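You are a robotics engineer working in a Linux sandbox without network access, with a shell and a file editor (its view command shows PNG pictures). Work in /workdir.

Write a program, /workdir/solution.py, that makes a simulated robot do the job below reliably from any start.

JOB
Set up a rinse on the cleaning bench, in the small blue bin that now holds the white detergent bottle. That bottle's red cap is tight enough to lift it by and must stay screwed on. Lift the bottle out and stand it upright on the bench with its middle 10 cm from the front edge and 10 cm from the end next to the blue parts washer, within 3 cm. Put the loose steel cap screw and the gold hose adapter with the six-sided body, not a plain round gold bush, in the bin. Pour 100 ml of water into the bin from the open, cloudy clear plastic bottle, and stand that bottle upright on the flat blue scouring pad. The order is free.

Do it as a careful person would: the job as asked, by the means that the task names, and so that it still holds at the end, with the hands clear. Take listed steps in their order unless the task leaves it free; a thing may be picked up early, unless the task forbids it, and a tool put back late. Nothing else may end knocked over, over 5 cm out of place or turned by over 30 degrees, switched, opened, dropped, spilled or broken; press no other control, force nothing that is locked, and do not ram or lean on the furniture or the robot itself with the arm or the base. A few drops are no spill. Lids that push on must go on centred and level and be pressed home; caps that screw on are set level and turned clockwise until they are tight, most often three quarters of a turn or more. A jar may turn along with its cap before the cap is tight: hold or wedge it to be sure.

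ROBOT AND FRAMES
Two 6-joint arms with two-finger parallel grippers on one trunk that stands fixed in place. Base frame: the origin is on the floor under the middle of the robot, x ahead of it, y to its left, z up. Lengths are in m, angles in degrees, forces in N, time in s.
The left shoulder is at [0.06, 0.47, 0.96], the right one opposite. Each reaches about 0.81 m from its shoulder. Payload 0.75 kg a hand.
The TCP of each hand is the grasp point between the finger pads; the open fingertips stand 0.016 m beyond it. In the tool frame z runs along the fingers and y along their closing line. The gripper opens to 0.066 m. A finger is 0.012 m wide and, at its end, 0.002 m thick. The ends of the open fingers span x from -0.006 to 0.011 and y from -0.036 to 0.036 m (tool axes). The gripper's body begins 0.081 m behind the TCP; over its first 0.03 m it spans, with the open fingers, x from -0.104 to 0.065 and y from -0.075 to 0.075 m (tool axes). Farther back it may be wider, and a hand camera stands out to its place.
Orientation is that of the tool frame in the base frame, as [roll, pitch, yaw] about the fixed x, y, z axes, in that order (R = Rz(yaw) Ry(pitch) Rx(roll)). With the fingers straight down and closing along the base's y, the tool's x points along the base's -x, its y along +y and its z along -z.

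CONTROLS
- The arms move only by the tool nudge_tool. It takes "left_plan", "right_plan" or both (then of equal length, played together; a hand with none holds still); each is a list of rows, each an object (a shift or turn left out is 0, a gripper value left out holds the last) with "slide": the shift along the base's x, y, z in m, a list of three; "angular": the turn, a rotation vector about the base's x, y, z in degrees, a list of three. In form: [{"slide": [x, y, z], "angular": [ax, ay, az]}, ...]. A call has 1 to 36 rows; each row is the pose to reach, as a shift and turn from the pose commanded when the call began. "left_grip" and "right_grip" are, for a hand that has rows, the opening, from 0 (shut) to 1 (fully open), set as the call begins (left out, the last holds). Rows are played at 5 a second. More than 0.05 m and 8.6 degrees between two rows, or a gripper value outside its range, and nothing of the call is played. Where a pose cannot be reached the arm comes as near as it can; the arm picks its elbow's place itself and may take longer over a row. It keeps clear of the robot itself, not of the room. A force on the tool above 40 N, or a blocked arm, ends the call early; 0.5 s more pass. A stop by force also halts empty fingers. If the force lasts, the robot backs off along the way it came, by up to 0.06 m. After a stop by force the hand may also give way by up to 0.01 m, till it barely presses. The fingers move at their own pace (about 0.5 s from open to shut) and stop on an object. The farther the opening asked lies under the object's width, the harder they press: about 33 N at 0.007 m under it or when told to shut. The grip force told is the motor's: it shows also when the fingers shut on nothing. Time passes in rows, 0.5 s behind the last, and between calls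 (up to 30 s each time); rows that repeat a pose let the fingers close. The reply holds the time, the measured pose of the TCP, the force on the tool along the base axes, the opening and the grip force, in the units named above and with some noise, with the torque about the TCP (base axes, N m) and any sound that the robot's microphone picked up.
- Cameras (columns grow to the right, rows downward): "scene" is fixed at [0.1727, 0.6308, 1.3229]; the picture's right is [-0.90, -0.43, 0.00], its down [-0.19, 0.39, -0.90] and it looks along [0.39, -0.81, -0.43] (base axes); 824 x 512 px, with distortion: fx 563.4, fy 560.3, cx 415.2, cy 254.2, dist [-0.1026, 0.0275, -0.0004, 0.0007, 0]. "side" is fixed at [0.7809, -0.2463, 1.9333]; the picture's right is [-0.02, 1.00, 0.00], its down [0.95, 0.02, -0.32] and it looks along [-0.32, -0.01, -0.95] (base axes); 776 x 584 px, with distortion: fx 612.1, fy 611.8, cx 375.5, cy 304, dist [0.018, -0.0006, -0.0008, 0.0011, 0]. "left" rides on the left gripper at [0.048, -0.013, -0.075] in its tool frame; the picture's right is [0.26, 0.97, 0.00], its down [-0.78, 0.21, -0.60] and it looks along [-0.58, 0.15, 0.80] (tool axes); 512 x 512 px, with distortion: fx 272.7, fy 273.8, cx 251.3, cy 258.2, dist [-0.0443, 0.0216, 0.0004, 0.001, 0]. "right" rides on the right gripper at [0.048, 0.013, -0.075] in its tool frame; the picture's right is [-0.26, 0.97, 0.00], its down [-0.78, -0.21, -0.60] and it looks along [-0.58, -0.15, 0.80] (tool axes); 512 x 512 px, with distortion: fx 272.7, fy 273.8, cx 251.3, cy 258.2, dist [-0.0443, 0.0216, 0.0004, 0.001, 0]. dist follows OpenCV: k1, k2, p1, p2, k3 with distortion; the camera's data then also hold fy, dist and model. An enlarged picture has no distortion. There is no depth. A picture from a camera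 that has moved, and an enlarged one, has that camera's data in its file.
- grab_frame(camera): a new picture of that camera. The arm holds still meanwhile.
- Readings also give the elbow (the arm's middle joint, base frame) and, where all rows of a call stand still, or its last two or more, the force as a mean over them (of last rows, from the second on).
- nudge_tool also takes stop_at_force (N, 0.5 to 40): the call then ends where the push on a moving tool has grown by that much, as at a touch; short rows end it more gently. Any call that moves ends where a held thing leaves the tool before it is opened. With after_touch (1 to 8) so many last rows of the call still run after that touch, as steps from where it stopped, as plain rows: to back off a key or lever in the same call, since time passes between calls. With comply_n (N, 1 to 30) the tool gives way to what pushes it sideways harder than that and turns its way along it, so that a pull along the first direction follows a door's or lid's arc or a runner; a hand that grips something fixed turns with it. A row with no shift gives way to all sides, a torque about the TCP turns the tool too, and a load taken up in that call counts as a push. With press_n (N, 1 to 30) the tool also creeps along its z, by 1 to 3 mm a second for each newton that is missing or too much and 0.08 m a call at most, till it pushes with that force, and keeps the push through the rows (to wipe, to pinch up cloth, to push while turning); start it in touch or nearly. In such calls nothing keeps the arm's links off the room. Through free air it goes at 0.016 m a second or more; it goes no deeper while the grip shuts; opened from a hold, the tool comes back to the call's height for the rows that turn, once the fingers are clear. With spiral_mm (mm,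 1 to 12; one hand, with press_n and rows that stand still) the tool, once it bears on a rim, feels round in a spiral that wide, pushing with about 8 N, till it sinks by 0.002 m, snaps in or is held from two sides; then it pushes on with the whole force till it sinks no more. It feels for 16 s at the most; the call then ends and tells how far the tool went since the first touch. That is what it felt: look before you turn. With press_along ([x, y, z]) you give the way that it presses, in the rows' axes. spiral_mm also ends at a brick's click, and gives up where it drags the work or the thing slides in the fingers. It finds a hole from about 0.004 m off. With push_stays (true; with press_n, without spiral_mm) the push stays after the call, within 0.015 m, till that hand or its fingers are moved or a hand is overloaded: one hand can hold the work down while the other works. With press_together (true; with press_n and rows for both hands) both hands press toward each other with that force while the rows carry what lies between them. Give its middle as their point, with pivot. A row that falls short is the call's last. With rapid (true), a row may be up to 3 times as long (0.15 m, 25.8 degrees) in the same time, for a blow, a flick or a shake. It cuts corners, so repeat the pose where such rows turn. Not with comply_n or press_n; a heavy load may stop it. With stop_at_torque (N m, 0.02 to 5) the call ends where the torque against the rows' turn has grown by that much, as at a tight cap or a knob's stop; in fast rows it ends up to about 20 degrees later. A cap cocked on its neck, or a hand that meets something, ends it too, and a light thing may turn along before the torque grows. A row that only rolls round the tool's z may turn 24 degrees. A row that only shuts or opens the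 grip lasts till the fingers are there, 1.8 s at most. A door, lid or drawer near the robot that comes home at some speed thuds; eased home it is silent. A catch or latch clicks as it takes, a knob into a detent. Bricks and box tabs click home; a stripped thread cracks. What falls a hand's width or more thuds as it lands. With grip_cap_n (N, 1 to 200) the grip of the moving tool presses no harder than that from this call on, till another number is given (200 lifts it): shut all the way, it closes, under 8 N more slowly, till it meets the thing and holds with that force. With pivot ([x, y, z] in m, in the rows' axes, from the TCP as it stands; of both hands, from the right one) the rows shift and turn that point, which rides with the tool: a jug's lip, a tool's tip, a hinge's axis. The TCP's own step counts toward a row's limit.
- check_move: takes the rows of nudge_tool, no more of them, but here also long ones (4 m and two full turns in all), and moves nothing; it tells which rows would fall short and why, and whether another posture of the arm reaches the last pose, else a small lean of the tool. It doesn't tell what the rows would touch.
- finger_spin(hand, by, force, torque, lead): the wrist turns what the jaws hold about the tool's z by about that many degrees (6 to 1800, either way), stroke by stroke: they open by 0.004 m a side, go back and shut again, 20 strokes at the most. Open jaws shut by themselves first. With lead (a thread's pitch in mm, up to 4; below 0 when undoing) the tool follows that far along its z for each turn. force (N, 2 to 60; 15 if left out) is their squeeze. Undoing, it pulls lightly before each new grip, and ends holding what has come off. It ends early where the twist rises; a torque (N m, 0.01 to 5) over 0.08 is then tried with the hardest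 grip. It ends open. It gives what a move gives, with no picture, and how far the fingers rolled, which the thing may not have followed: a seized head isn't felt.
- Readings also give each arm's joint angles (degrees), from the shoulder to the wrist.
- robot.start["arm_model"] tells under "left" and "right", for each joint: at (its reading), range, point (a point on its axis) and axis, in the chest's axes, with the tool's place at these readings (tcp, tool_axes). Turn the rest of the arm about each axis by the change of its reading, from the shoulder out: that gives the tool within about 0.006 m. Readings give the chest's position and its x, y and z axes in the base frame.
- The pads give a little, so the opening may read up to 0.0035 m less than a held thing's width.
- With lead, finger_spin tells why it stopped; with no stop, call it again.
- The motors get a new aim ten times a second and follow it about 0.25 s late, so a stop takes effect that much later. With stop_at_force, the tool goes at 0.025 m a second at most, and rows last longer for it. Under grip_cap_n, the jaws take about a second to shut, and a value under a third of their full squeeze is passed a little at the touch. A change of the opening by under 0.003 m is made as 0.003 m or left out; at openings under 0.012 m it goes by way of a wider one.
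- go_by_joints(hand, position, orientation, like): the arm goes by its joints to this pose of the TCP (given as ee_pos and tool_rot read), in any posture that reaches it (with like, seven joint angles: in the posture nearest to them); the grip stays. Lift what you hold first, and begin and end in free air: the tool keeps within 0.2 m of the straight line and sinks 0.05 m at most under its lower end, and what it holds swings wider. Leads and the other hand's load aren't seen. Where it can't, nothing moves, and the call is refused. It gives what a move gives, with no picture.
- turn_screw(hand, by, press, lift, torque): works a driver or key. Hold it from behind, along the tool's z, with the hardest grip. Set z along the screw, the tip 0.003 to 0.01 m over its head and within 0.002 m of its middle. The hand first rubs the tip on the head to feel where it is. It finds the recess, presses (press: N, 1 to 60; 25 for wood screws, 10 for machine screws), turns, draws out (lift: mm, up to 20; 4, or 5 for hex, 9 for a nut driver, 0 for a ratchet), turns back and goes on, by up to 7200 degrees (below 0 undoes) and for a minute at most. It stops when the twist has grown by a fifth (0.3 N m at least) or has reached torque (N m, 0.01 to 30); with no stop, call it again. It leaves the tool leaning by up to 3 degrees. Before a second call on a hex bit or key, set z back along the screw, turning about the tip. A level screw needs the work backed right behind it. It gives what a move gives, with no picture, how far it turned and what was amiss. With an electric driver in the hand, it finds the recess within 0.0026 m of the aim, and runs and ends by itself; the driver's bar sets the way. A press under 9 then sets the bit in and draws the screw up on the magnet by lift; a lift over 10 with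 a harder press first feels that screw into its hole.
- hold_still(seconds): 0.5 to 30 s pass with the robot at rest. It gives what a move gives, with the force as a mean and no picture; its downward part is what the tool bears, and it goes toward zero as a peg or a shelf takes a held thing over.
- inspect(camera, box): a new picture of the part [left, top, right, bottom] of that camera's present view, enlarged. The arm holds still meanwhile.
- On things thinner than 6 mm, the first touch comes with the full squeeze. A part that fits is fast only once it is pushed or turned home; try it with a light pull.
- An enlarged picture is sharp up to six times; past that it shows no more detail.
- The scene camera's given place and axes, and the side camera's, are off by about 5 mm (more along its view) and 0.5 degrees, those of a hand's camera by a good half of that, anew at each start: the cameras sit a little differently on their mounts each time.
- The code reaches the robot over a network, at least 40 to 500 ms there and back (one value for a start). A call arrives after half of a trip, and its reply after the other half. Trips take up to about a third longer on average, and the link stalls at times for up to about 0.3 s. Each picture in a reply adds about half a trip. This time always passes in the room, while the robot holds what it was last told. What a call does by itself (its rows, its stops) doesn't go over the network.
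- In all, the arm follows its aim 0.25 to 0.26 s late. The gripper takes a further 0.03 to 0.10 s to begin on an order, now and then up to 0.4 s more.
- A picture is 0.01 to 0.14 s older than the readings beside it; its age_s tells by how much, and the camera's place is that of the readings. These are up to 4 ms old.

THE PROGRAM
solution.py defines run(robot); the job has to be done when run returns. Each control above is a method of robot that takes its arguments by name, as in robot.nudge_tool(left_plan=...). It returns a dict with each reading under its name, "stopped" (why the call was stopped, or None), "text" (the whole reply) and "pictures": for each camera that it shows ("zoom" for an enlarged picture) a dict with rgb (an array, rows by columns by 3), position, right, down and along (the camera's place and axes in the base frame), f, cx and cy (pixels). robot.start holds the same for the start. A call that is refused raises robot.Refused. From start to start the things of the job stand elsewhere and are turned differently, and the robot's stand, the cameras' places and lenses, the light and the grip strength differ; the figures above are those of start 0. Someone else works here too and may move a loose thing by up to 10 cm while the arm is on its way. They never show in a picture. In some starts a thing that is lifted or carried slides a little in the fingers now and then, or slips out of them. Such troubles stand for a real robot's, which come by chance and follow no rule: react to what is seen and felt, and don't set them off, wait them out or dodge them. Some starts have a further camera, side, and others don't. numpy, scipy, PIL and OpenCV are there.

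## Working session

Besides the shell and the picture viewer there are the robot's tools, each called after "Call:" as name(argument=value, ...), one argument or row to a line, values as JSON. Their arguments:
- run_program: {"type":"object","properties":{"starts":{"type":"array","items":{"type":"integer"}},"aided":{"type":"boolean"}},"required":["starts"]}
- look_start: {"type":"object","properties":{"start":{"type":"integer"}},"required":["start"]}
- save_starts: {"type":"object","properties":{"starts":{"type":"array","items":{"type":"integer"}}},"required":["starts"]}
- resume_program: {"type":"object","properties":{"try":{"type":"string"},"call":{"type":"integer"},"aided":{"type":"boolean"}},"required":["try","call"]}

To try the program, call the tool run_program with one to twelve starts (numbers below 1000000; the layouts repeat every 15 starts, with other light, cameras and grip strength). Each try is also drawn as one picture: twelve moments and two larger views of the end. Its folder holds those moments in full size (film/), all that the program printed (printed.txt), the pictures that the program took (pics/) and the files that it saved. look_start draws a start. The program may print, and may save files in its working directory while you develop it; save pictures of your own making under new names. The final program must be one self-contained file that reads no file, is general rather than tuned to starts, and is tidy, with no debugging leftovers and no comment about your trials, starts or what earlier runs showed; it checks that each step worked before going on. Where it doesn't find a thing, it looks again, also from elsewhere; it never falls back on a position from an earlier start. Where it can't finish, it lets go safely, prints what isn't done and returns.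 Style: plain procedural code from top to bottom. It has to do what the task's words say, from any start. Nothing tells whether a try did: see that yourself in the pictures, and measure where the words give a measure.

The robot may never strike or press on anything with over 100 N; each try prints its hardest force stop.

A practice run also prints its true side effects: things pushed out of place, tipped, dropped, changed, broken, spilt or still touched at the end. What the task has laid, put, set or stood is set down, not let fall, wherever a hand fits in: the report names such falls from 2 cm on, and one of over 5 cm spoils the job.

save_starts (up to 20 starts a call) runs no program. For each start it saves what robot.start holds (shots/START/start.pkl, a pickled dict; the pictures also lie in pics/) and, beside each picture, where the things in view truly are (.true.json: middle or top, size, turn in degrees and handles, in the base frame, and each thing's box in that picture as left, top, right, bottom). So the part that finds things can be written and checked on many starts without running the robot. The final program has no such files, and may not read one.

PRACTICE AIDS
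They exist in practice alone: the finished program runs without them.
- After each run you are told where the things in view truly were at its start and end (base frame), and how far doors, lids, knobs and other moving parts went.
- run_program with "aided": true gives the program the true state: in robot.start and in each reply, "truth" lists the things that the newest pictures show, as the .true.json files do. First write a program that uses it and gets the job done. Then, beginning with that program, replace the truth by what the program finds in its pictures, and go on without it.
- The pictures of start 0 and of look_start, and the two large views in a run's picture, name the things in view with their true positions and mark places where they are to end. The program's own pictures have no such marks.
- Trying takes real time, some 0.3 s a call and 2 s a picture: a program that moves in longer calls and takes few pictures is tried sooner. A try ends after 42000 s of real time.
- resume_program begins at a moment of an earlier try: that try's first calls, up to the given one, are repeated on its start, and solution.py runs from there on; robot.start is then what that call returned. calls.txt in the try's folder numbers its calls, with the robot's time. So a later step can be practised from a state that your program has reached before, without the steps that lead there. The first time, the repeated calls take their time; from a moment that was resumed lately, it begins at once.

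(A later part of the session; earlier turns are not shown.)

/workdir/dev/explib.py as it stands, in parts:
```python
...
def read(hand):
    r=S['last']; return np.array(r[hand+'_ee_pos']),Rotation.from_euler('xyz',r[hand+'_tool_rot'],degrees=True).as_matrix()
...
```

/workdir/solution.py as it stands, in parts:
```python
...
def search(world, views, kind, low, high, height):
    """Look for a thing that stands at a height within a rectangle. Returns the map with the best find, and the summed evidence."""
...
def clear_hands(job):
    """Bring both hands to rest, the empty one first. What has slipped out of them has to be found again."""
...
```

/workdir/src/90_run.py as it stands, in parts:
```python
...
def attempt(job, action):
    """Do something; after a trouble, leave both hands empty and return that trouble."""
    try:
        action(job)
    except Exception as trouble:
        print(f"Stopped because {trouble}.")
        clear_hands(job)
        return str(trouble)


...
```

Call:
resume_program(
  try="028_start113",
  call=145,
  aided=true,
)

```text
start 113: the program ran to its end; ended at 322 s after 9 calls; force stops 0; side effects: catch bottle tipped; scouring pad tipped; spilled 99 ml or g; scouring pad was pushed out of place; catch bottle was dropped, not set down; something was spilt; picture: runs/032_start113/film.png
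truly, at the start (base frame, m): detergent bottle middle [0.53, -0.08, 0.918], turned 90.0 degrees; cleaning bench top top [0.46, 0.05, 0.82], turned -90.0 degrees; hose adapter middle [0.339, 0.021, 0.839], turned 4.0 degrees; parts bin middle [0.53, -0.08, 0.85], turned 90.0 degrees; kit screw middle [0.404, -0.021, 0.829], turned -54.0 degrees; catch bottle middle [0.49, 0.05, 0.891], turned 90.0 degrees; scouring pad middle [0.602, 0.192, 0.825], turned -98.0 degrees; drying oven door middle [0.48, -0.773, 1.09], turned to 0.0 degrees (shut 0.0, open 105.0); drying oven time dial middle [0.477, -0.72, 0.882], turned to -0.0 degrees (shut 0.0, open 120.0); drying oven power switch middle [0.477, -0.62, 0.882], turned to -0.0 degrees (shut 0.0, open 90.0); drying oven start button middle [0.479, -0.855, 0.868], slid to -0.0 (shut 0.0, open 0.004); detergent bottle cap middle [0.53, -0.08, 1.021], turned 90.0 degrees; ultrasonic bath time dial middle [0.357, -0.34, 0.88], turned to -0.0 degrees (shut 0.0, open 120.0); ultrasonic bath power switch middle [0.357, -0.25, 0.88], turned to -0.0 degrees (shut 0.0, open 90.0)
truly, at the end (base frame, m): detergent bottle middle [0.39, 0.15, 0.915], turned 109.0 degrees; cleaning bench top top [0.46, 0.05, 0.82], turned -90.0 degrees; hose adapter middle [0.567, -0.084, 0.842], turned 11.0 degrees; parts bin middle [0.53, -0.081, 0.85], turned 90.0 degrees; kit screw middle [0.525, -0.071, 0.832], turned 44.0 degrees; catch bottle middle [0.595, 0.136, 0.86], turned -89.0 degrees; scouring pad middle [0.507, 0.249, 0.374], turned -149.0 degrees; detergent bottle cap middle [0.39, 0.15, 1.018], turned 109.0 degrees; oily valve block middle [0.74, 0.026, 0.845], turned -95.0 degrees; oily valve block middle [0.741, 0.136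, 0.845], turned -94.0 degrees; ultrasonic bath power switch middle [0.357, -0.25, 0.88], turned to -0.0 degrees (shut 0.0, open 90.0); oily bearing cover middle [0.88, 0.1, 0.836], turned -90.0 degrees; ultrasonic bath time dial middle [0.357, -0.34, 0.88], turned to -0.0 degrees (shut 0.0, open 120.0)
truly, parts that move: drying oven door turns from 0 (shut) to 105 (open) degrees: 0 at the start, 0 to 0 on the way, 0 at the end; drying oven time dial turns from 0 (shut) to 120 (open) degrees: -0 at the start, -0 to -0 on the way, -0 at the end; drying oven power switch turns from 0 (shut) to 90 (open) degrees: -0 at the start, -0 to -0 on the way, -0 at the end; drying oven start button slides from 0 (shut) to 4 (open) mm: -0 at the start, -0 to -0 on the way, -0 at the end; ultrasonic bath time dial turns from 0 (shut) to 120 (open) degrees: -0 at the start, -0 to -0 on the way, -0 at the end; ultrasonic bath power switch turns from 0 (shut) to 90 (open) degrees: -0 at the start, -0 to -0 on the way, -0 at the end; cleaning bench clean rag drawer slides from 0 (shut) to 336 (open) mm: -0 at the start, -0 to -0 on the way, -0 at the end
028_start113 {'force': 10, 'shift': [0.001, -0.002], 'rounds': 3}
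open t315.1 [0.494  0.047  0.9566] w 0.066 0.0 in hand [-61.6  -6.4  22.1] drop 65.6 foot 0 
shut t317.7 [0.4953 0.0479 0.9586] w 0.0546 10.9 in hand [-64.3  -8.4  20.5] drop 67.6 foot 0 
lift t320.0 [0.4954 0.0495 0.9787] w 0.0546 11.1 in hand [-60.7  -9.1  24.2] drop 65.7 foot 22 
lift t322.1 [0.4975 0.0509 1.0171] w 0.0345 0.1 in hand [-92.8 -23.5 179.6] drop 157.1 foot -15 stopped in row 5 (right hand): the held thing left the tool; the commanded pose is now the measured one
```

Call:
resume_program(
  try="028_start112",
  call=121,
  aided=true,
)

```text
start 112: the program ran to its end; ended at 266 s after 11 calls; force stops 0; side effects: none; picture: runs/033_start112/film.png
truly, at the start (base frame, m): detergent bottle middle [0.46, -0.08, 0.918], turned 90.0 degrees; cleaning bench top top [0.46, 0.05, 0.82], turned -90.0 degrees; hose adapter middle [0.32, 0.108, 0.839], turned 121.0 degrees; parts bin middle [0.46, -0.08, 0.85], turned 90.0 degrees; kit screw middle [0.311, -0.056, 0.829], turned 164.0 degrees; catch bottle middle [0.42, 0.05, 0.891], turned 90.0 degrees; scouring pad middle [0.556, 0.081, 0.825], turned -76.0 degrees; detergent bottle cap middle [0.46, -0.08, 1.021], turned 90.0 degrees; ultrasonic bath power switch middle [0.357, -0.25, 0.88], turned to -0.0 degrees (shut 0.0, open 90.0); ultrasonic bath time dial middle [0.357, -0.34, 0.88], turned to -0.0 degrees (shut 0.0, open 120.0); ultrasonic bath start button middle [0.359, -0.41, 0.868], slid to -0.0 (shut 0.0, open 0.004)
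truly, at the end (base frame, m): detergent bottle middle [0.394, 0.144, 0.915], turned 98.0 degrees; cleaning bench top top [0.46, 0.05, 0.82], turned -90.0 degrees; hose adapter middle [0.485, -0.1, 0.842], turned 138.0 degrees; parts bin middle [0.46, -0.08, 0.85], turned 90.0 degrees; kit screw middle [0.445, -0.081, 0.832], turned 59.0 degrees; catch bottle middle [0.427, 0.025, 0.891], turned 82.0 degrees; scouring pad middle [0.556, 0.081, 0.825], turned -76.0 degrees; detergent bottle cap middle [0.394, 0.144, 1.018], turned 98.0 degrees; oily valve block middle [0.67, 0.026, 0.845], turned -95.0 degrees; ultrasonic bath power switch middle [0.357, -0.25, 0.88], turned to -0.0 degrees (shut 0.0, open 90.0); oily valve block middle [0.67, 0.136, 0.845], turned -94.0 degrees
truly, parts that move: ultrasonic bath power switch turns from 0 (shut) to 90 (open) degrees: -0 at the start, -0 to -0 on the way, -0 at the end; ultrasonic bath time dial turns from 0 (shut) to 120 (open) degrees: -0 at the start, -0 to -0 on the way, -0 at the end; ultrasonic bath start button slides from 0 (shut) to 4 (open) mm: -0 at the start, -0 to -0 on the way, -0 at the end; cleaning bench clean rag drawer slides from 0 (shut) to 336 (open) mm: -0 at the start, -0 to -0 on the way, -0 at the end; parts washer water valve turns from 0 (shut) to 90 (open) degrees: -0 at the start, -0 to -0 on the way, -0 at the end
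028_start112 {'force': 10, 'shift': [0.001, -0.002], 'rounds': 3}
open t257.5 [0.4067 0.0596 0.9475] w 0.0658 0.1 in hand [-52.1  12.2  24.5] drop 56.5 foot 0 
shut t260.2 [0.4087 0.0621 0.9523] w 0.0546 11.2 in hand [-57.4   9.6  23.6] drop 61.3 foot 0 
lift t262.1 [0.408  0.0606 0.9763] w 0.0544 11.5 in hand [-56.3   8.8  26.6] drop 61.3 foot 23 
lift t263.6 [0.4098 0.0629 1.0126] w 0.0544 11.3 in hand [-56.8   8.5  26. ] drop 61.6 foot 59 
forth t266.3 [0.4244 0.0339 1.0697] w 0.0329 0.1 in hand [-162.2   -9.    75. ] drop 178.7 foot 0 stopped in row 7 (right hand): the held thing left the tool; the commanded pose is now the measured one
```

```bash
cd /workdir; ls dev/resume.txt 2>/dev/null; python - <<'EOF'
def sub(path, old, new):
    s = open(path).read(); assert s.count(old) == 1, (path, old, s.count(old)); open(path, 'w').write(s.replace(old, new))
sub('src/90_run.py', '''    except Exception as trouble:
        clear_hands(job)
''', '''    except Exception as trouble:
        print(f"Stopped because {trouble}.")
        clear_hands(job)
''')
EOF
cat src/[0-9]*.py > solution.py; python - <<'EOF'
import ast,re,collections
s=open('/workdir/solution.py').read(); t=ast.parse(s)
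names=[]
for n in t.body:
    if isinstance(n,ast.FunctionDef): names.append(n.name)
    elif isinstance(n,ast.Assign):
        for x in n.targets: names+= [y.id for y in ast.walk(x) if isinstance(y,ast.Name)]
loads=collections.Counter(n.id for n in ast.walk(t) if isinstance(n,ast.Name) and isinstance(n.ctx,ast.Load))
print('unused:',[n for n in names if not loads[n]]); print('twice:',[n for n,c in collections.Counter(names).items() if c>1])
for f in [n for n in t.body if isinstance(n,ast.FunctionDef)]:
    L={n.id for n in ast.walk(f) if isinstance(n,ast.Name) and isinstance(n.ctx,ast.Load)}
    S={n.id for n in ast.walk(f) if isinstance(n,ast.Name) and isinstance(n.ctx,ast.Store)}|{a.arg for a in f.args.args}
    if S-L-{'_'}: print(f.name,S-L-{'_'})
print(len(s.split('\n')),'lines, longest',max(map(len,s.split('\n'))))
print([l for l in s.split('\n') if re.search(r'open\(|pickle|dbg|TODO|trial run|start \d',l)])
EOF
cat src/30_vision.py
```

```text
unused: []
twice: []
1619 lines, longest 145
[]


# ------------------------------------------------------------------ pictures

def view_of(picture):
    """A picture with its camera's data, ready for measuring."""
    return dict(rgb=picture["rgb"], log=np.log(picture["rgb"].astype(np.float32) + 12), blurs={},
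                position=np.array(picture["position"], float),
                axes=np.c_[picture["right"], picture["down"], picture["along"]],
                focal=np.array([picture["f"], picture.get("fy", picture["f"])]),
                centre=np.array([picture["cx"], picture["cy"]]),
                dist=picture.get("dist", np.zeros(5)),
                size=np.array(picture["rgb"].shape[1::-1]))


def fixed_view(picture):
    """A view from the scene camera; what is black in it counts as hidden by the robot."""
    view = view_of(picture)
    smooth = cv2.blur(view["rgb"], (3, 3)).astype(np.float32)
    high, low = smooth.max(2), smooth.min(2)
    black = (high < 0.42 * np.percentile(high, 80)) & (high - low < 0.3 * high + 6)
    black = cv2.morphologyEx(black.astype(np.uint8), cv2.MORPH_OPEN, np.ones((5, 5), np.uint8))
    return dict(view, camera="scene", free=FAR * (1 - cv2.dilate(black, np.ones((9, 9), np.uint8)).astype(np.float32)),
                twists=loose(view["position"], view["axes"]), slots=SLOTS["scene"])


def hand_view(picture, hand, tool, joints, angles, opening):
    """A view from a hand's camera, which errs with the arm's joints and with its mount."""
    view = view_of(picture)
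    free = np.full(view["rgb"].shape[:2], FAR, np.float32)
    for side in (1, -1):
        root = np.array([[x, side * (opening / 2 + y), z] for x, y, z in itertools.product((-0.02, 0.022), (0.002, 0.042), (-0.036, -0.06))])
        for points in (finger(side, opening, 0.06), root):
            paint(view, free, points @ tool[1].T + tool[0], 0.0, 0.036)
    return dict(view, camera=hand, free=free, angles=np.delete(angles, 2), twists=np.vstack([joints, loose(view["position"], tool[1])]),
                slots=np.r_[SLOTS[hand + " arm"], SLOTS[hand + " camera"]])


def paint(view, image, points, value, margin):
    """Fill the convex outline of the points, grown by the margin (radians)."""
    hull = cv2.convexHull(np.clip(project(view, points), -9000, 9000).astype(np.int32))
    cv2.fillConvexPoly(image, hull, value)
    cv2.polylines(image, [hull], True, value, int(2 * margin * view["focal"][0]) + 1)


def distance(view, thing):
    return float(np.linalg.norm((thing["foot"] - view["position"])[:2]))


def furnished(view, things):
    """The view, knowing how far each pixel is free of these things."""
    free = np.full_like(view["free"], FAR)
    for thing in sorted(things, key=lambda thing: -distance(view, thing)):
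        for hull in hulls(view, thing):
            if ((hull - view["position"]) @ view["axes"][:, 2] > 0).any():
                paint(view, free, hull, FAR / 2 if thing["kind"] == "pad" else distance(view, thing), 0.008)
    return dict(view, free=np.minimum(free, view["free"]))


def project(view, points):
    local = (points - view["position"]) @ view["axes"]
    xy = np.clip(local[..., :2] / np.maximum(local[..., 2:], 1e-3), -3, 3)
    x, y = xy[..., 0], xy[..., 1]
    k1, k2, p1, p2 = view["dist"][:4]
    r = x * x + y * y
    scale = 1 + k1 * r + k2 * r * r
    bent = np.stack([x * scale + 2 * p1 * x * y + p2 * (r + 2 * x * x),
                     y * scale + p1 * (r + 2 * y * y) + 2 * p2 * x * y], -1)
    return view["centre"] + view["focal"] * bent


def sample(image, pixels):
    flat = pixels.astype(np.float32).reshape(-1, pixels.shape[-2], 2)
    values = cv2.remap(image, flat, None, cv2.INTER_LINEAR, borderMode=cv2.BORDER_REPLICATE)
    return values.reshape(pixels.shape[:-1] + image.shape[2:])


def blurred(view, sigma):
    if sigma not in view["blurs"]:
        view["blurs"][sigma] = cv2.GaussianBlur(view["log"], (0, 0), sigma)
    return view["blurs"][sigma]


def visible(view, thing, pixels):
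    """At which pixels nothing hides the thing; whatever is flat needs the bare bench."""
    need = {"screw": FAR - 1, "bench": FAR - 1, "pad": FAR / 4}.get(thing["kind"], distance(view, thing) + 0.02)
    return (sample(view["free"], pixels) > need) & (pixels > 3).all(-1) & (pixels < view["size"] - 4).all(-1)


def placed(thing, points):
    return points @ thing["axes"].T + thing["foot"]


def hulls(view, thing):
    """For each solid of a thing, the corners of its silhouette, in space."""
    result = []
    for points, _ in SHAPES[thing["kind"]]["solids"]:
        points = placed(thing, points)
        rays = unit(points - view["position"])
        ahead = unit(rays.mean(0))
        right = unit(np.cross([0.3, 0.5, 0.8], ahead))
        flat = rays @ np.c_[right, np.cross(ahead, right)] / np.maximum(rays @ ahead, 0.02)[:, None]
        result.append(points[cv2.convexHull((1000 * flat).astype(np.float32), returnPoints=False)[:, 0]])
    return result


def within(view, hull, points, margin):
    """Which points appear inside a silhouette that is grown by the margin (pixels)."""
    rays = hull - view["position"]
    outward = unit(np.cross(np.roll(rays, -1, 0), rays))
    return (unit(points - view["position"]) @ outward.T).max(-1) < margin / view["focal"][0]


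def contours(view, thing):
    """The lines in space at which a thing may show an edge, with their tints."""
    if thing["kind"] == "bench":
        eye = (view["position"] - thing["foot"]) @ thing["axes"]
        run = np.linspace(0.01, 0.5, 25)[:, None]
        return [(placed(thing, run * [0, -1, 0] - UP * SLAB * (eye[0] < 0)), None),
                (placed(thing, run * [1, 0, 0] - UP * SLAB * (eye[1] > 0)), PALE)]
    shape = SHAPES[thing["kind"]]
    loops = [(hull, tint) for hull, (_, tint) in zip(hulls(view, thing), shape["solids"])]
    loops += [(placed(thing, points), None) for points in shape["rings"]]
    return [(np.vstack([points, points[:1]]), tint) for points, tint in loops]


def outline(view, thing, piece):
    """The edges that a thing shows, cut into short pieces: five points each, their normals, and the tints."""
    lines = contours(view, thing)
    own = [points[:-1] for points, _ in lines[:len(SHAPES[thing["kind"]]["solids"])]]
    pieces = []
    for index, (points, tint) in enumerate(lines):
        pixels = 700 * points if thing["kind"] == "bench" else np.clip(project(view, points), -view["size"], 2 * view["size"])
        run = np.r_[0, np.cumsum(np.linalg.norm(np.diff(pixels, axis=0), axis=1) + 1e-6)]
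        count = int(np.clip(run[-1] / piece, 6, 160))
        at = (np.arange(count * 5) + 0.5) * run[-1] / (count * 5)
        side = np.searchsorted(run, at) - 1
        along = points[side + 1] - points[side]
        spots = points[side] + ((at - run[side]) / (run[side + 1] - run[side]))[:, None] * along
        tangent = unit(project(view, spots + 1e-4 * unit(along)) - project(view, spots))
        normals = np.c_[tangent[:, 1], -tangent[:, 0]].reshape(count, 5, 2)
        spots = spots.reshape(count, 5, 3)
        keep = np.ones(count, bool)
        if thing["kind"] == "fingers":
            keep &= (spots[:, 2] - thing["foot"]) @ thing["axes"][:, 2] > -0.005
        for other, hull in enumerate(own):
            if index < len(own) and other != index and (tint is None or lines[other][1] is not None):
                keep &= ~within(view, hull, spots[:, 2], 0.3)
        pieces.append((spots[keep], normals[keep], np.tile(tint or (0.0, 0.0, 0.0), (keep.sum(), 1))))
    return [np.concatenate(part) for part in zip(*pieces)]


def strength(step, tints):
    """How clearly colour steps across an outline (inside less outside) mark an edge; 1 is just visible."""
    tinted = np.maximum((step * tints).sum(-1), 0) / 0.06
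    plain = np.sqrt((step * step).sum(-1)) / 0.02
    return np.where(tints.any(-1), tinted, plain)


def span(view, thing):
    """The side, in pixels, of a square as large as the thing appears."""
    pixels = project(view, np.vstack([points for points, _ in contours(view, thing)]))
    pixels = np.clip(pixels, -view["size"], 2 * view["size"]).astype(np.float32)
    return np.sqrt(cv2.contourArea(cv2.convexHull(pixels))) + 1


def blur_for(view, thing):
    return float(2 ** np.clip(np.round(np.log2(span(view, thing) / 40)), 0, 1 if thing["kind"] == "bench" else 3))


def rate(view, thing, shifts, sigma):
    """The evidence for the thing, shifted by each of the shifts: up to 1, and 0 where it is hidden."""
    points, normals, tints = outline(view, thing, np.clip(span(view, thing) / 7, 3.0, 25.0))
    pixels, normals = project(view, points[:, 2] + shifts[:, None]), normals[:, 2]
    seen = visible(view, thing, pixels)
    if thing["kind"] == "screw":
        return np.where(seen, shadow_line(view, thing, pixels, normals), 0).mean(1)
    image, normal, tangent = blurred(view, sigma), normals * sigma, normals[:, ::-1] * [-sigma, sigma]
    across = strength(sample(image, pixels - normal) - sample(image, pixels + normal), tints)
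    along = sample(image, pixels - tangent) - sample(image, pixels + tangent)
    along = np.maximum(strength(along, tints), strength(-along, tints))
    weight = np.where((tints == RED).all(1), 3.0, 1.0)
    return np.where(seen, across ** 2 / (across ** 2 + 6 * along ** 2 + 1.5) - 0.25, 0) @ weight / weight.sum() / 0.75


def shadow_line(view, thing, pixels, normals):
    """Steel is as grey as the bench: it shows by a dark line round it, with even grey on both sides."""
    millimetre = view["focal"][0] / np.linalg.norm(thing["foot"] - view["position"]) / 1000
    image = blurred(view, float(2 ** np.clip(np.round(np.log2(1.2 * millimetre)), 0, 3)))
    inside, line, outside = [sample(image, pixels + normals * millimetre * offset) for offset in (-5, 0.5, 12)]
    depth = np.minimum(inside.mean(-1), outside.mean(-1)) - line.mean(-1)
    grey = np.median(outside, 1, keepdims=True)
    tinge = inside - grey - (inside - grey).mean(-1, keepdims=True)
    return np.clip(depth / (0.04 + np.abs(outside - grey).mean(-1) + 0.5 * np.abs(tinge).sum(-1)), -0.5, 1)


def nearest_edges(view, pixels, normals, tints, reach):
    """For each piece of an outline, how far outward its edge lies and how clear that edge is."""
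    offsets = np.arange(-reach - 2, reach + 3)
    values = sample(blurred(view, 0.8 if reach < 8 else 1.6), pixels[:, :, None] + offsets[:, None] * normals[:, :, None]).mean(1)
    profile = strength(values[:, :-2] - values[:, 2:], tints[:, None])
    before, peak, after = profile[:, :-2], profile[:, 1:-1], profile[:, 2:]
    offsets = offsets[2:-2]
    clear = peak ** 2 / (peak ** 2 + 0.6) * ((peak >= before) & (peak > after))
    best = (clear * np.sqrt(peak) * np.exp(-(offsets / reach) ** 2)).argmax(1)[:, None]
    before, peak, after, clear = [np.take_along_axis(a, best, 1)[:, 0] for a in (before, peak, after, clear)]
    return offsets[best[:, 0]] + np.clip(0.5 * (before - after) / (before - 2 * peak + after - 1e-9), -0.5, 0.5), clear


# ------------------------------------------------------------------ the map
#
# The map is one Kalman filter over the errors of both arms' joints, the cameras' mounts and the
# poses of the things, six numbers each. A twist is a point, an axis to turn about and a slide.

DOUBTS = {"left arm": np.radians([1.0, 1.0, 1.2, 2.5, 2.0, 3.0]), "right arm": np.radians([1.0, 1.0, 1.2, 2.5, 2.0, 3.0]),
          "left camera": np.r_[[0.002] * 3, np.radians([0.3] * 3)], "right camera": np.r_[[0.002] * 3, np.radians([0.3] * 3)],
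          "scene": np.r_[0.005, 0.005, 0.01, np.radians([0.5] * 3)]}
SLOTS = {name: np.arange(6) + 6 * index for index, name in enumerate(list(DOUBTS) + list(SHAPES))}


def empty_map():
    doubts = np.concatenate(list(DOUBTS.values()) + [np.zeros(6 * len(SHAPES))])
    return dict(errors=np.zeros(len(doubts)), spread=np.diag(doubts ** 2), things={}, angles={})


def suppose(world, kind, foot, axes, doubt, lever=np.zeros(3)):
    """The map with a thing put into it afresh.

    The doubt is sideways and upward (m), tilt and turn (degrees); it holds at the lever's end from the foot.
    """
    spread, slots = world["spread"].copy(), SLOTS[kind]
    root = np.diag(np.r_[doubt[0], doubt[0], doubt[1], np.radians([doubt[2], doubt[2], doubt[3]])])
    root[:3, 3:] = np.cross(lever, root[3:, 3:]).T
    spread[slots] = spread[:, slots] = 0
    spread[np.ix_(slots, slots)] = root @ root.T
    thing = dict(kind=kind, foot=np.array(foot, float), axes=axes, support=0.0, seen=0.0)
    return dict(world, spread=spread, things={**world["things"], kind: thing})


def hitched(world, kind, twists, slots):
    """The map in which a thing errs along with the joints that carry it."""
    link = np.eye(len(world["errors"]))
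    link[np.ix_(SLOTS[kind], slots)] = np.c_[np.cross(twists[:, 1], world["things"][kind]["foot"] - twists[:, 0]), twists[:, 1]].T
    return dict(world, spread=link @ world["spread"] @ link.T)


def forget(world, kind):
    return dict(world, things={name: thing for name, thing in world["things"].items() if name != kind})


def others(world, kind):
    return [thing for name, thing in world["things"].items() if name != kind and kind != "fingers"]


def loose(point, axes):
    """The twists of a body that may slide along these axes and turn about them."""
    return np.array([[point, 0 * axis, axis] for axis in axes.T] + [[point, axis, 0 * axis] for axis in axes.T])


def twisted(point, axes, twists, amounts):
    for (centre, axis, slide), amount in zip(twists[::-1], amounts[::-1]):
        swing = turn(axis * amount)
        point, axes = centre + swing @ (point - centre) + slide * amount, swing @ axes
    return point, axes


def corrected(world, view):
    position, axes = twisted(view["position"], view["axes"], view["twists"], world["errors"][view["slots"]])
    return dict(view, position=position, axes=axes)


def motion(view, thing, points):
    """How points of a thing move against the camera with each number of the map."""
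    result = np.zeros((len(points), 3, 6 * len(SLOTS)))
    for sign, slots, twists in ((-1, view["slots"], view["twists"]), (1, SLOTS[thing["kind"]], loose(thing["foot"], np.eye(3)))):
        result[:, :, slots] = sign * (np.cross(twists[:, 1], points[:, None] - twists[:, 0]) + twists[:, 2]).transpose(0, 2, 1)
    return result


def advanced(world, change):
    things = {kind: dict(thing, foot=thing["foot"] + change[SLOTS[kind][:3]], axes=turn(change[SLOTS[kind][3:]]) @ thing["axes"])
              for kind, thing in world["things"].items()}
    return dict(world, errors=world["errors"] + change, things=things)


def fit(world, view, kinds, reach, start=None):
    """The map after pulling these things onto the edges that lie within reach (pixels) in the view.

    start is a first guess of the change. A thing's "seen" becomes the share of its outline that is in
    the open, its "support" the number of pieces that lie on an edge, and the map's "merit" rates the fit.
    """
    values, vectors = np.linalg.eigh(world["spread"])
    root = (vectors * np.sqrt(np.maximum(values, 0)))[:, values > 1e-12]
    state = np.zeros(root.shape[1]) if start is None else np.linalg.lstsq(root, start, rcond=None)[0]
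    reaches = [reach] + [r for r in (24, 12, 6) if r < reach] + [4, 3, 3]
    for stage, reach in enumerate(reaches, 1):
        result = advanced(world, root @ state)
        now = corrected(result, view)
        if stage in (1, len(reaches) - 2):
            scenes = {kind: furnished(now, others(result, kind)) for kind in kinds}
        rows, misses, weights = [np.zeros((0, len(state)))], [np.zeros(0)], [np.zeros(0)]
        for kind in kinds:
            thing = result["things"][kind]
            thing.update(seen=0.0, support=0.0)
            points, normals, tints = outline(now, thing, np.clip(span(now, thing) / 12, 4, 14))
            pixels = project(now, points)
            seen = visible(scenes[kind], thing, pixels).all(1)
            if seen.sum() < 4:
                continue
            points, normals, tints, pixels = points[seen], normals[seen], tints[seen], pixels[seen]
            miss, clear = nearest_edges(now, pixels, normals, tints, int(reach))
            thing.update(seen=seen.mean(), support=float(np.sum(clear * np.exp(-(miss / 1.6) ** 2))))
            slope = np.stack([((project(now, points[:, 2] + 1e-4 * axis) - pixels[:, 2]) * normals[:, 2]).sum(1) / 1e-4
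                              for axis in np.eye(3)], 1)
            rows.append(np.einsum("na,nas->ns", slope, motion(now, thing, points[:, 2])) @ root)
            misses.append(miss)
            weights.append(clear)
        rows, misses, weights = np.vstack(rows), np.concatenate(misses), np.concatenate(weights)
        step = np.zeros(len(state))
        for scale in np.maximum(reach / np.array([1, 2, 3, 4, 4]), 1.2):
            weight = weights / (1 + ((rows @ step - misses) / scale) ** 2) ** 2 / max(1.0, reach / 4) ** 2
            firmness = rows.T @ (rows * weight[:, None]) + np.eye(len(state))
            step = np.linalg.solve(firmness, rows.T @ (weight * misses) - state)
        if stage == len(reaches):
            merit = sum(result["things"][kind]["support"] for kind in kinds) - state @ state / 2
            return dict(result, spread=root @ np.linalg.solve(firmness, root.T), merit=merit)
        state = state + step


def next_view(world, view):
    """The map as it holds for a new picture: a joint's error changes as it turns, and no thing is known quite exactly."""
    play, camera = np.zeros(len(world["errors"])), view["camera"]
    if "angles" in view:
        turned = np.abs(view["angles"] - world["angles"].get(camera, view["angles"]))
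        play[SLOTS[camera + " arm"]] = np.radians(0.1 + 0.009 * turned)
        world = dict(world, angles={**world["angles"], camera: view["angles"]})
    for kind in world["things"]:
        play[SLOTS[kind][:2]] = 0.0003
    return dict(world, spread=world["spread"] + np.diag(play ** 2))
```

```bash
cd /workdir; (python dev/simk.py 1 2 7 slide > /tmp/a.txt 2>&1 & python dev/simk.py 10 9 5 slide > /tmp/b.txt 2>&1; wait); cat /tmp/a.txt /tmp/b.txt | cut -c1-300; rm -rf old/src_034; cp -r src old/src_034; cat src/[0-9]*.py | cmp - solution.py && python -m py_compile solution.py && rm -rf __pycache__; df -h /workdir | tail -1
```

```text
1 r:det p15 r9 r:scr p70 r9 drop p50 t34 r4 r:ada p70 r38 drop p60 t16 r4 spot(49,4) l:wat-UNDER p30 r17 r:wat p22 r34 pour (0.025, 0.12, 6) r9 SLIDE spot(52,4) r:wat p22 r26 pour (0.025, 0.12, 6) r9 spot(43,4) l:wat p22 r10 ['Stopped because the water bottle has slid in the fingers.'] | calls 163 t
    gap 5 r <lambda>>stow>touch_down>nudge | stretch 0.585 r <lambda>>stow>release>withdraw>nudge | dq 11 pour_water>right_bottle>nudge
2 l:det p25 r25 r:scr p80 r35 drop p70 t22 r11 r:ada p50 r16 drop p70 t20 r14 r:wat p22 r29 pour (0.0, 0.12, 12) r25 SLIDE spot(35,9) r:wat p22 r45 pour (0.0, 0.12, 12) r25 spot(35,9) l:wat-UNDER p30 r42 ['Stopped because the water bottle has slid in the fingers.'] | calls 134 t 326 cpu 27
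    gap 11 r <lambda>>stow>touch_down>nudge | stretch 0.572 r <lambda>>stow>release>withdraw>nudge | dq 13 pour_water>right_bottle>nudge
7 r:det p15 r16 r:scr p80 r40 drop p80 t18 r16 r:ada p40 r32 drop p60 t27 r17 r:wat p22 r31 pour (0.0, 0.13, 6) r35 SLIDE spot(35,4) r:wat p22 r57 pour (0.0, 0.13, 6) r35 spot(35,4) l:wat-UNDER p30 r28 ['Stopped because the water bottle has slid in the fingers.'] | calls 134 t 301 cpu 26
    gap 12 r stand_detergent>take>nudge | stretch 0.557 r <lambda>>stow>release>withdraw>nudge | dq 11 pour_water>right_bottle>nudge
10 l:det p15 r16 r:scr p80 r30 drop p70 t11 r3 r:ada p70 r43 drop p80 t12 r9 r:wat p22 r28 pour (0.0, 0.12, -6) r17 SLIDE spot(47,6) r:wat p22 r33 pour (0.0, 0.12, -6) r17 spot(35,9) l:wat-UNDER p30 r42 ['Stopped because the water bottle has slid in the fingers.'] | calls 137 t 347 cpu 34
    gap 2 r <lambda>>stow>touch_down>nudge | stretch 0.575 r <lambda>>stow>travel>move | dq 10 er_bottle>set_down>travel>move
9 l:det p25 r26 r:scr p70 r42 drop p80 t10 r8 r:ada p50 r33 drop p60 t20 r16 r:wat p22 r30 pour (0.0, 0.12, 12) r25 SLIDE spot(35,9) r:wat p22 r45 pour (0.0, 0.12, 12) r25 spot(35,9) l:wat-UNDER p30 r42 ['Stopped because the water bottle has slid in the fingers.'] | calls 134 t 326 cpu 27
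    gap 10 r <lambda>>stow>release>withdraw>nudge | stretch 0.575 r <lambda>>stow>release>withdraw>nudge | dq 13 pour_water>right_bottle>nudge
5 r:det p15 r16 r:scr p90 r38 drop p70 t20 r9 r:ada p60 r44 drop p80 t22 r11 r:wat p22 r50 pour (0.0, 0.12, -18) r21 SLIDE spot(47,1) r:wat p22 r42 pour (0.0, 0.12, -18) r21 spot(56,1) l:wat p30 r17 ['Stopped because the water bottle has slid in the fingers.'] | calls 133 t 325 cpu 32
    gap 8 r <lambda>>stow>touch_down>nudge | stretch 0.545 r stand_detergent>set_down>travel>move | dq 8 pour_water>right_bottle>nudge
/dev/vda        252G  4.7G   77G   6% /
```

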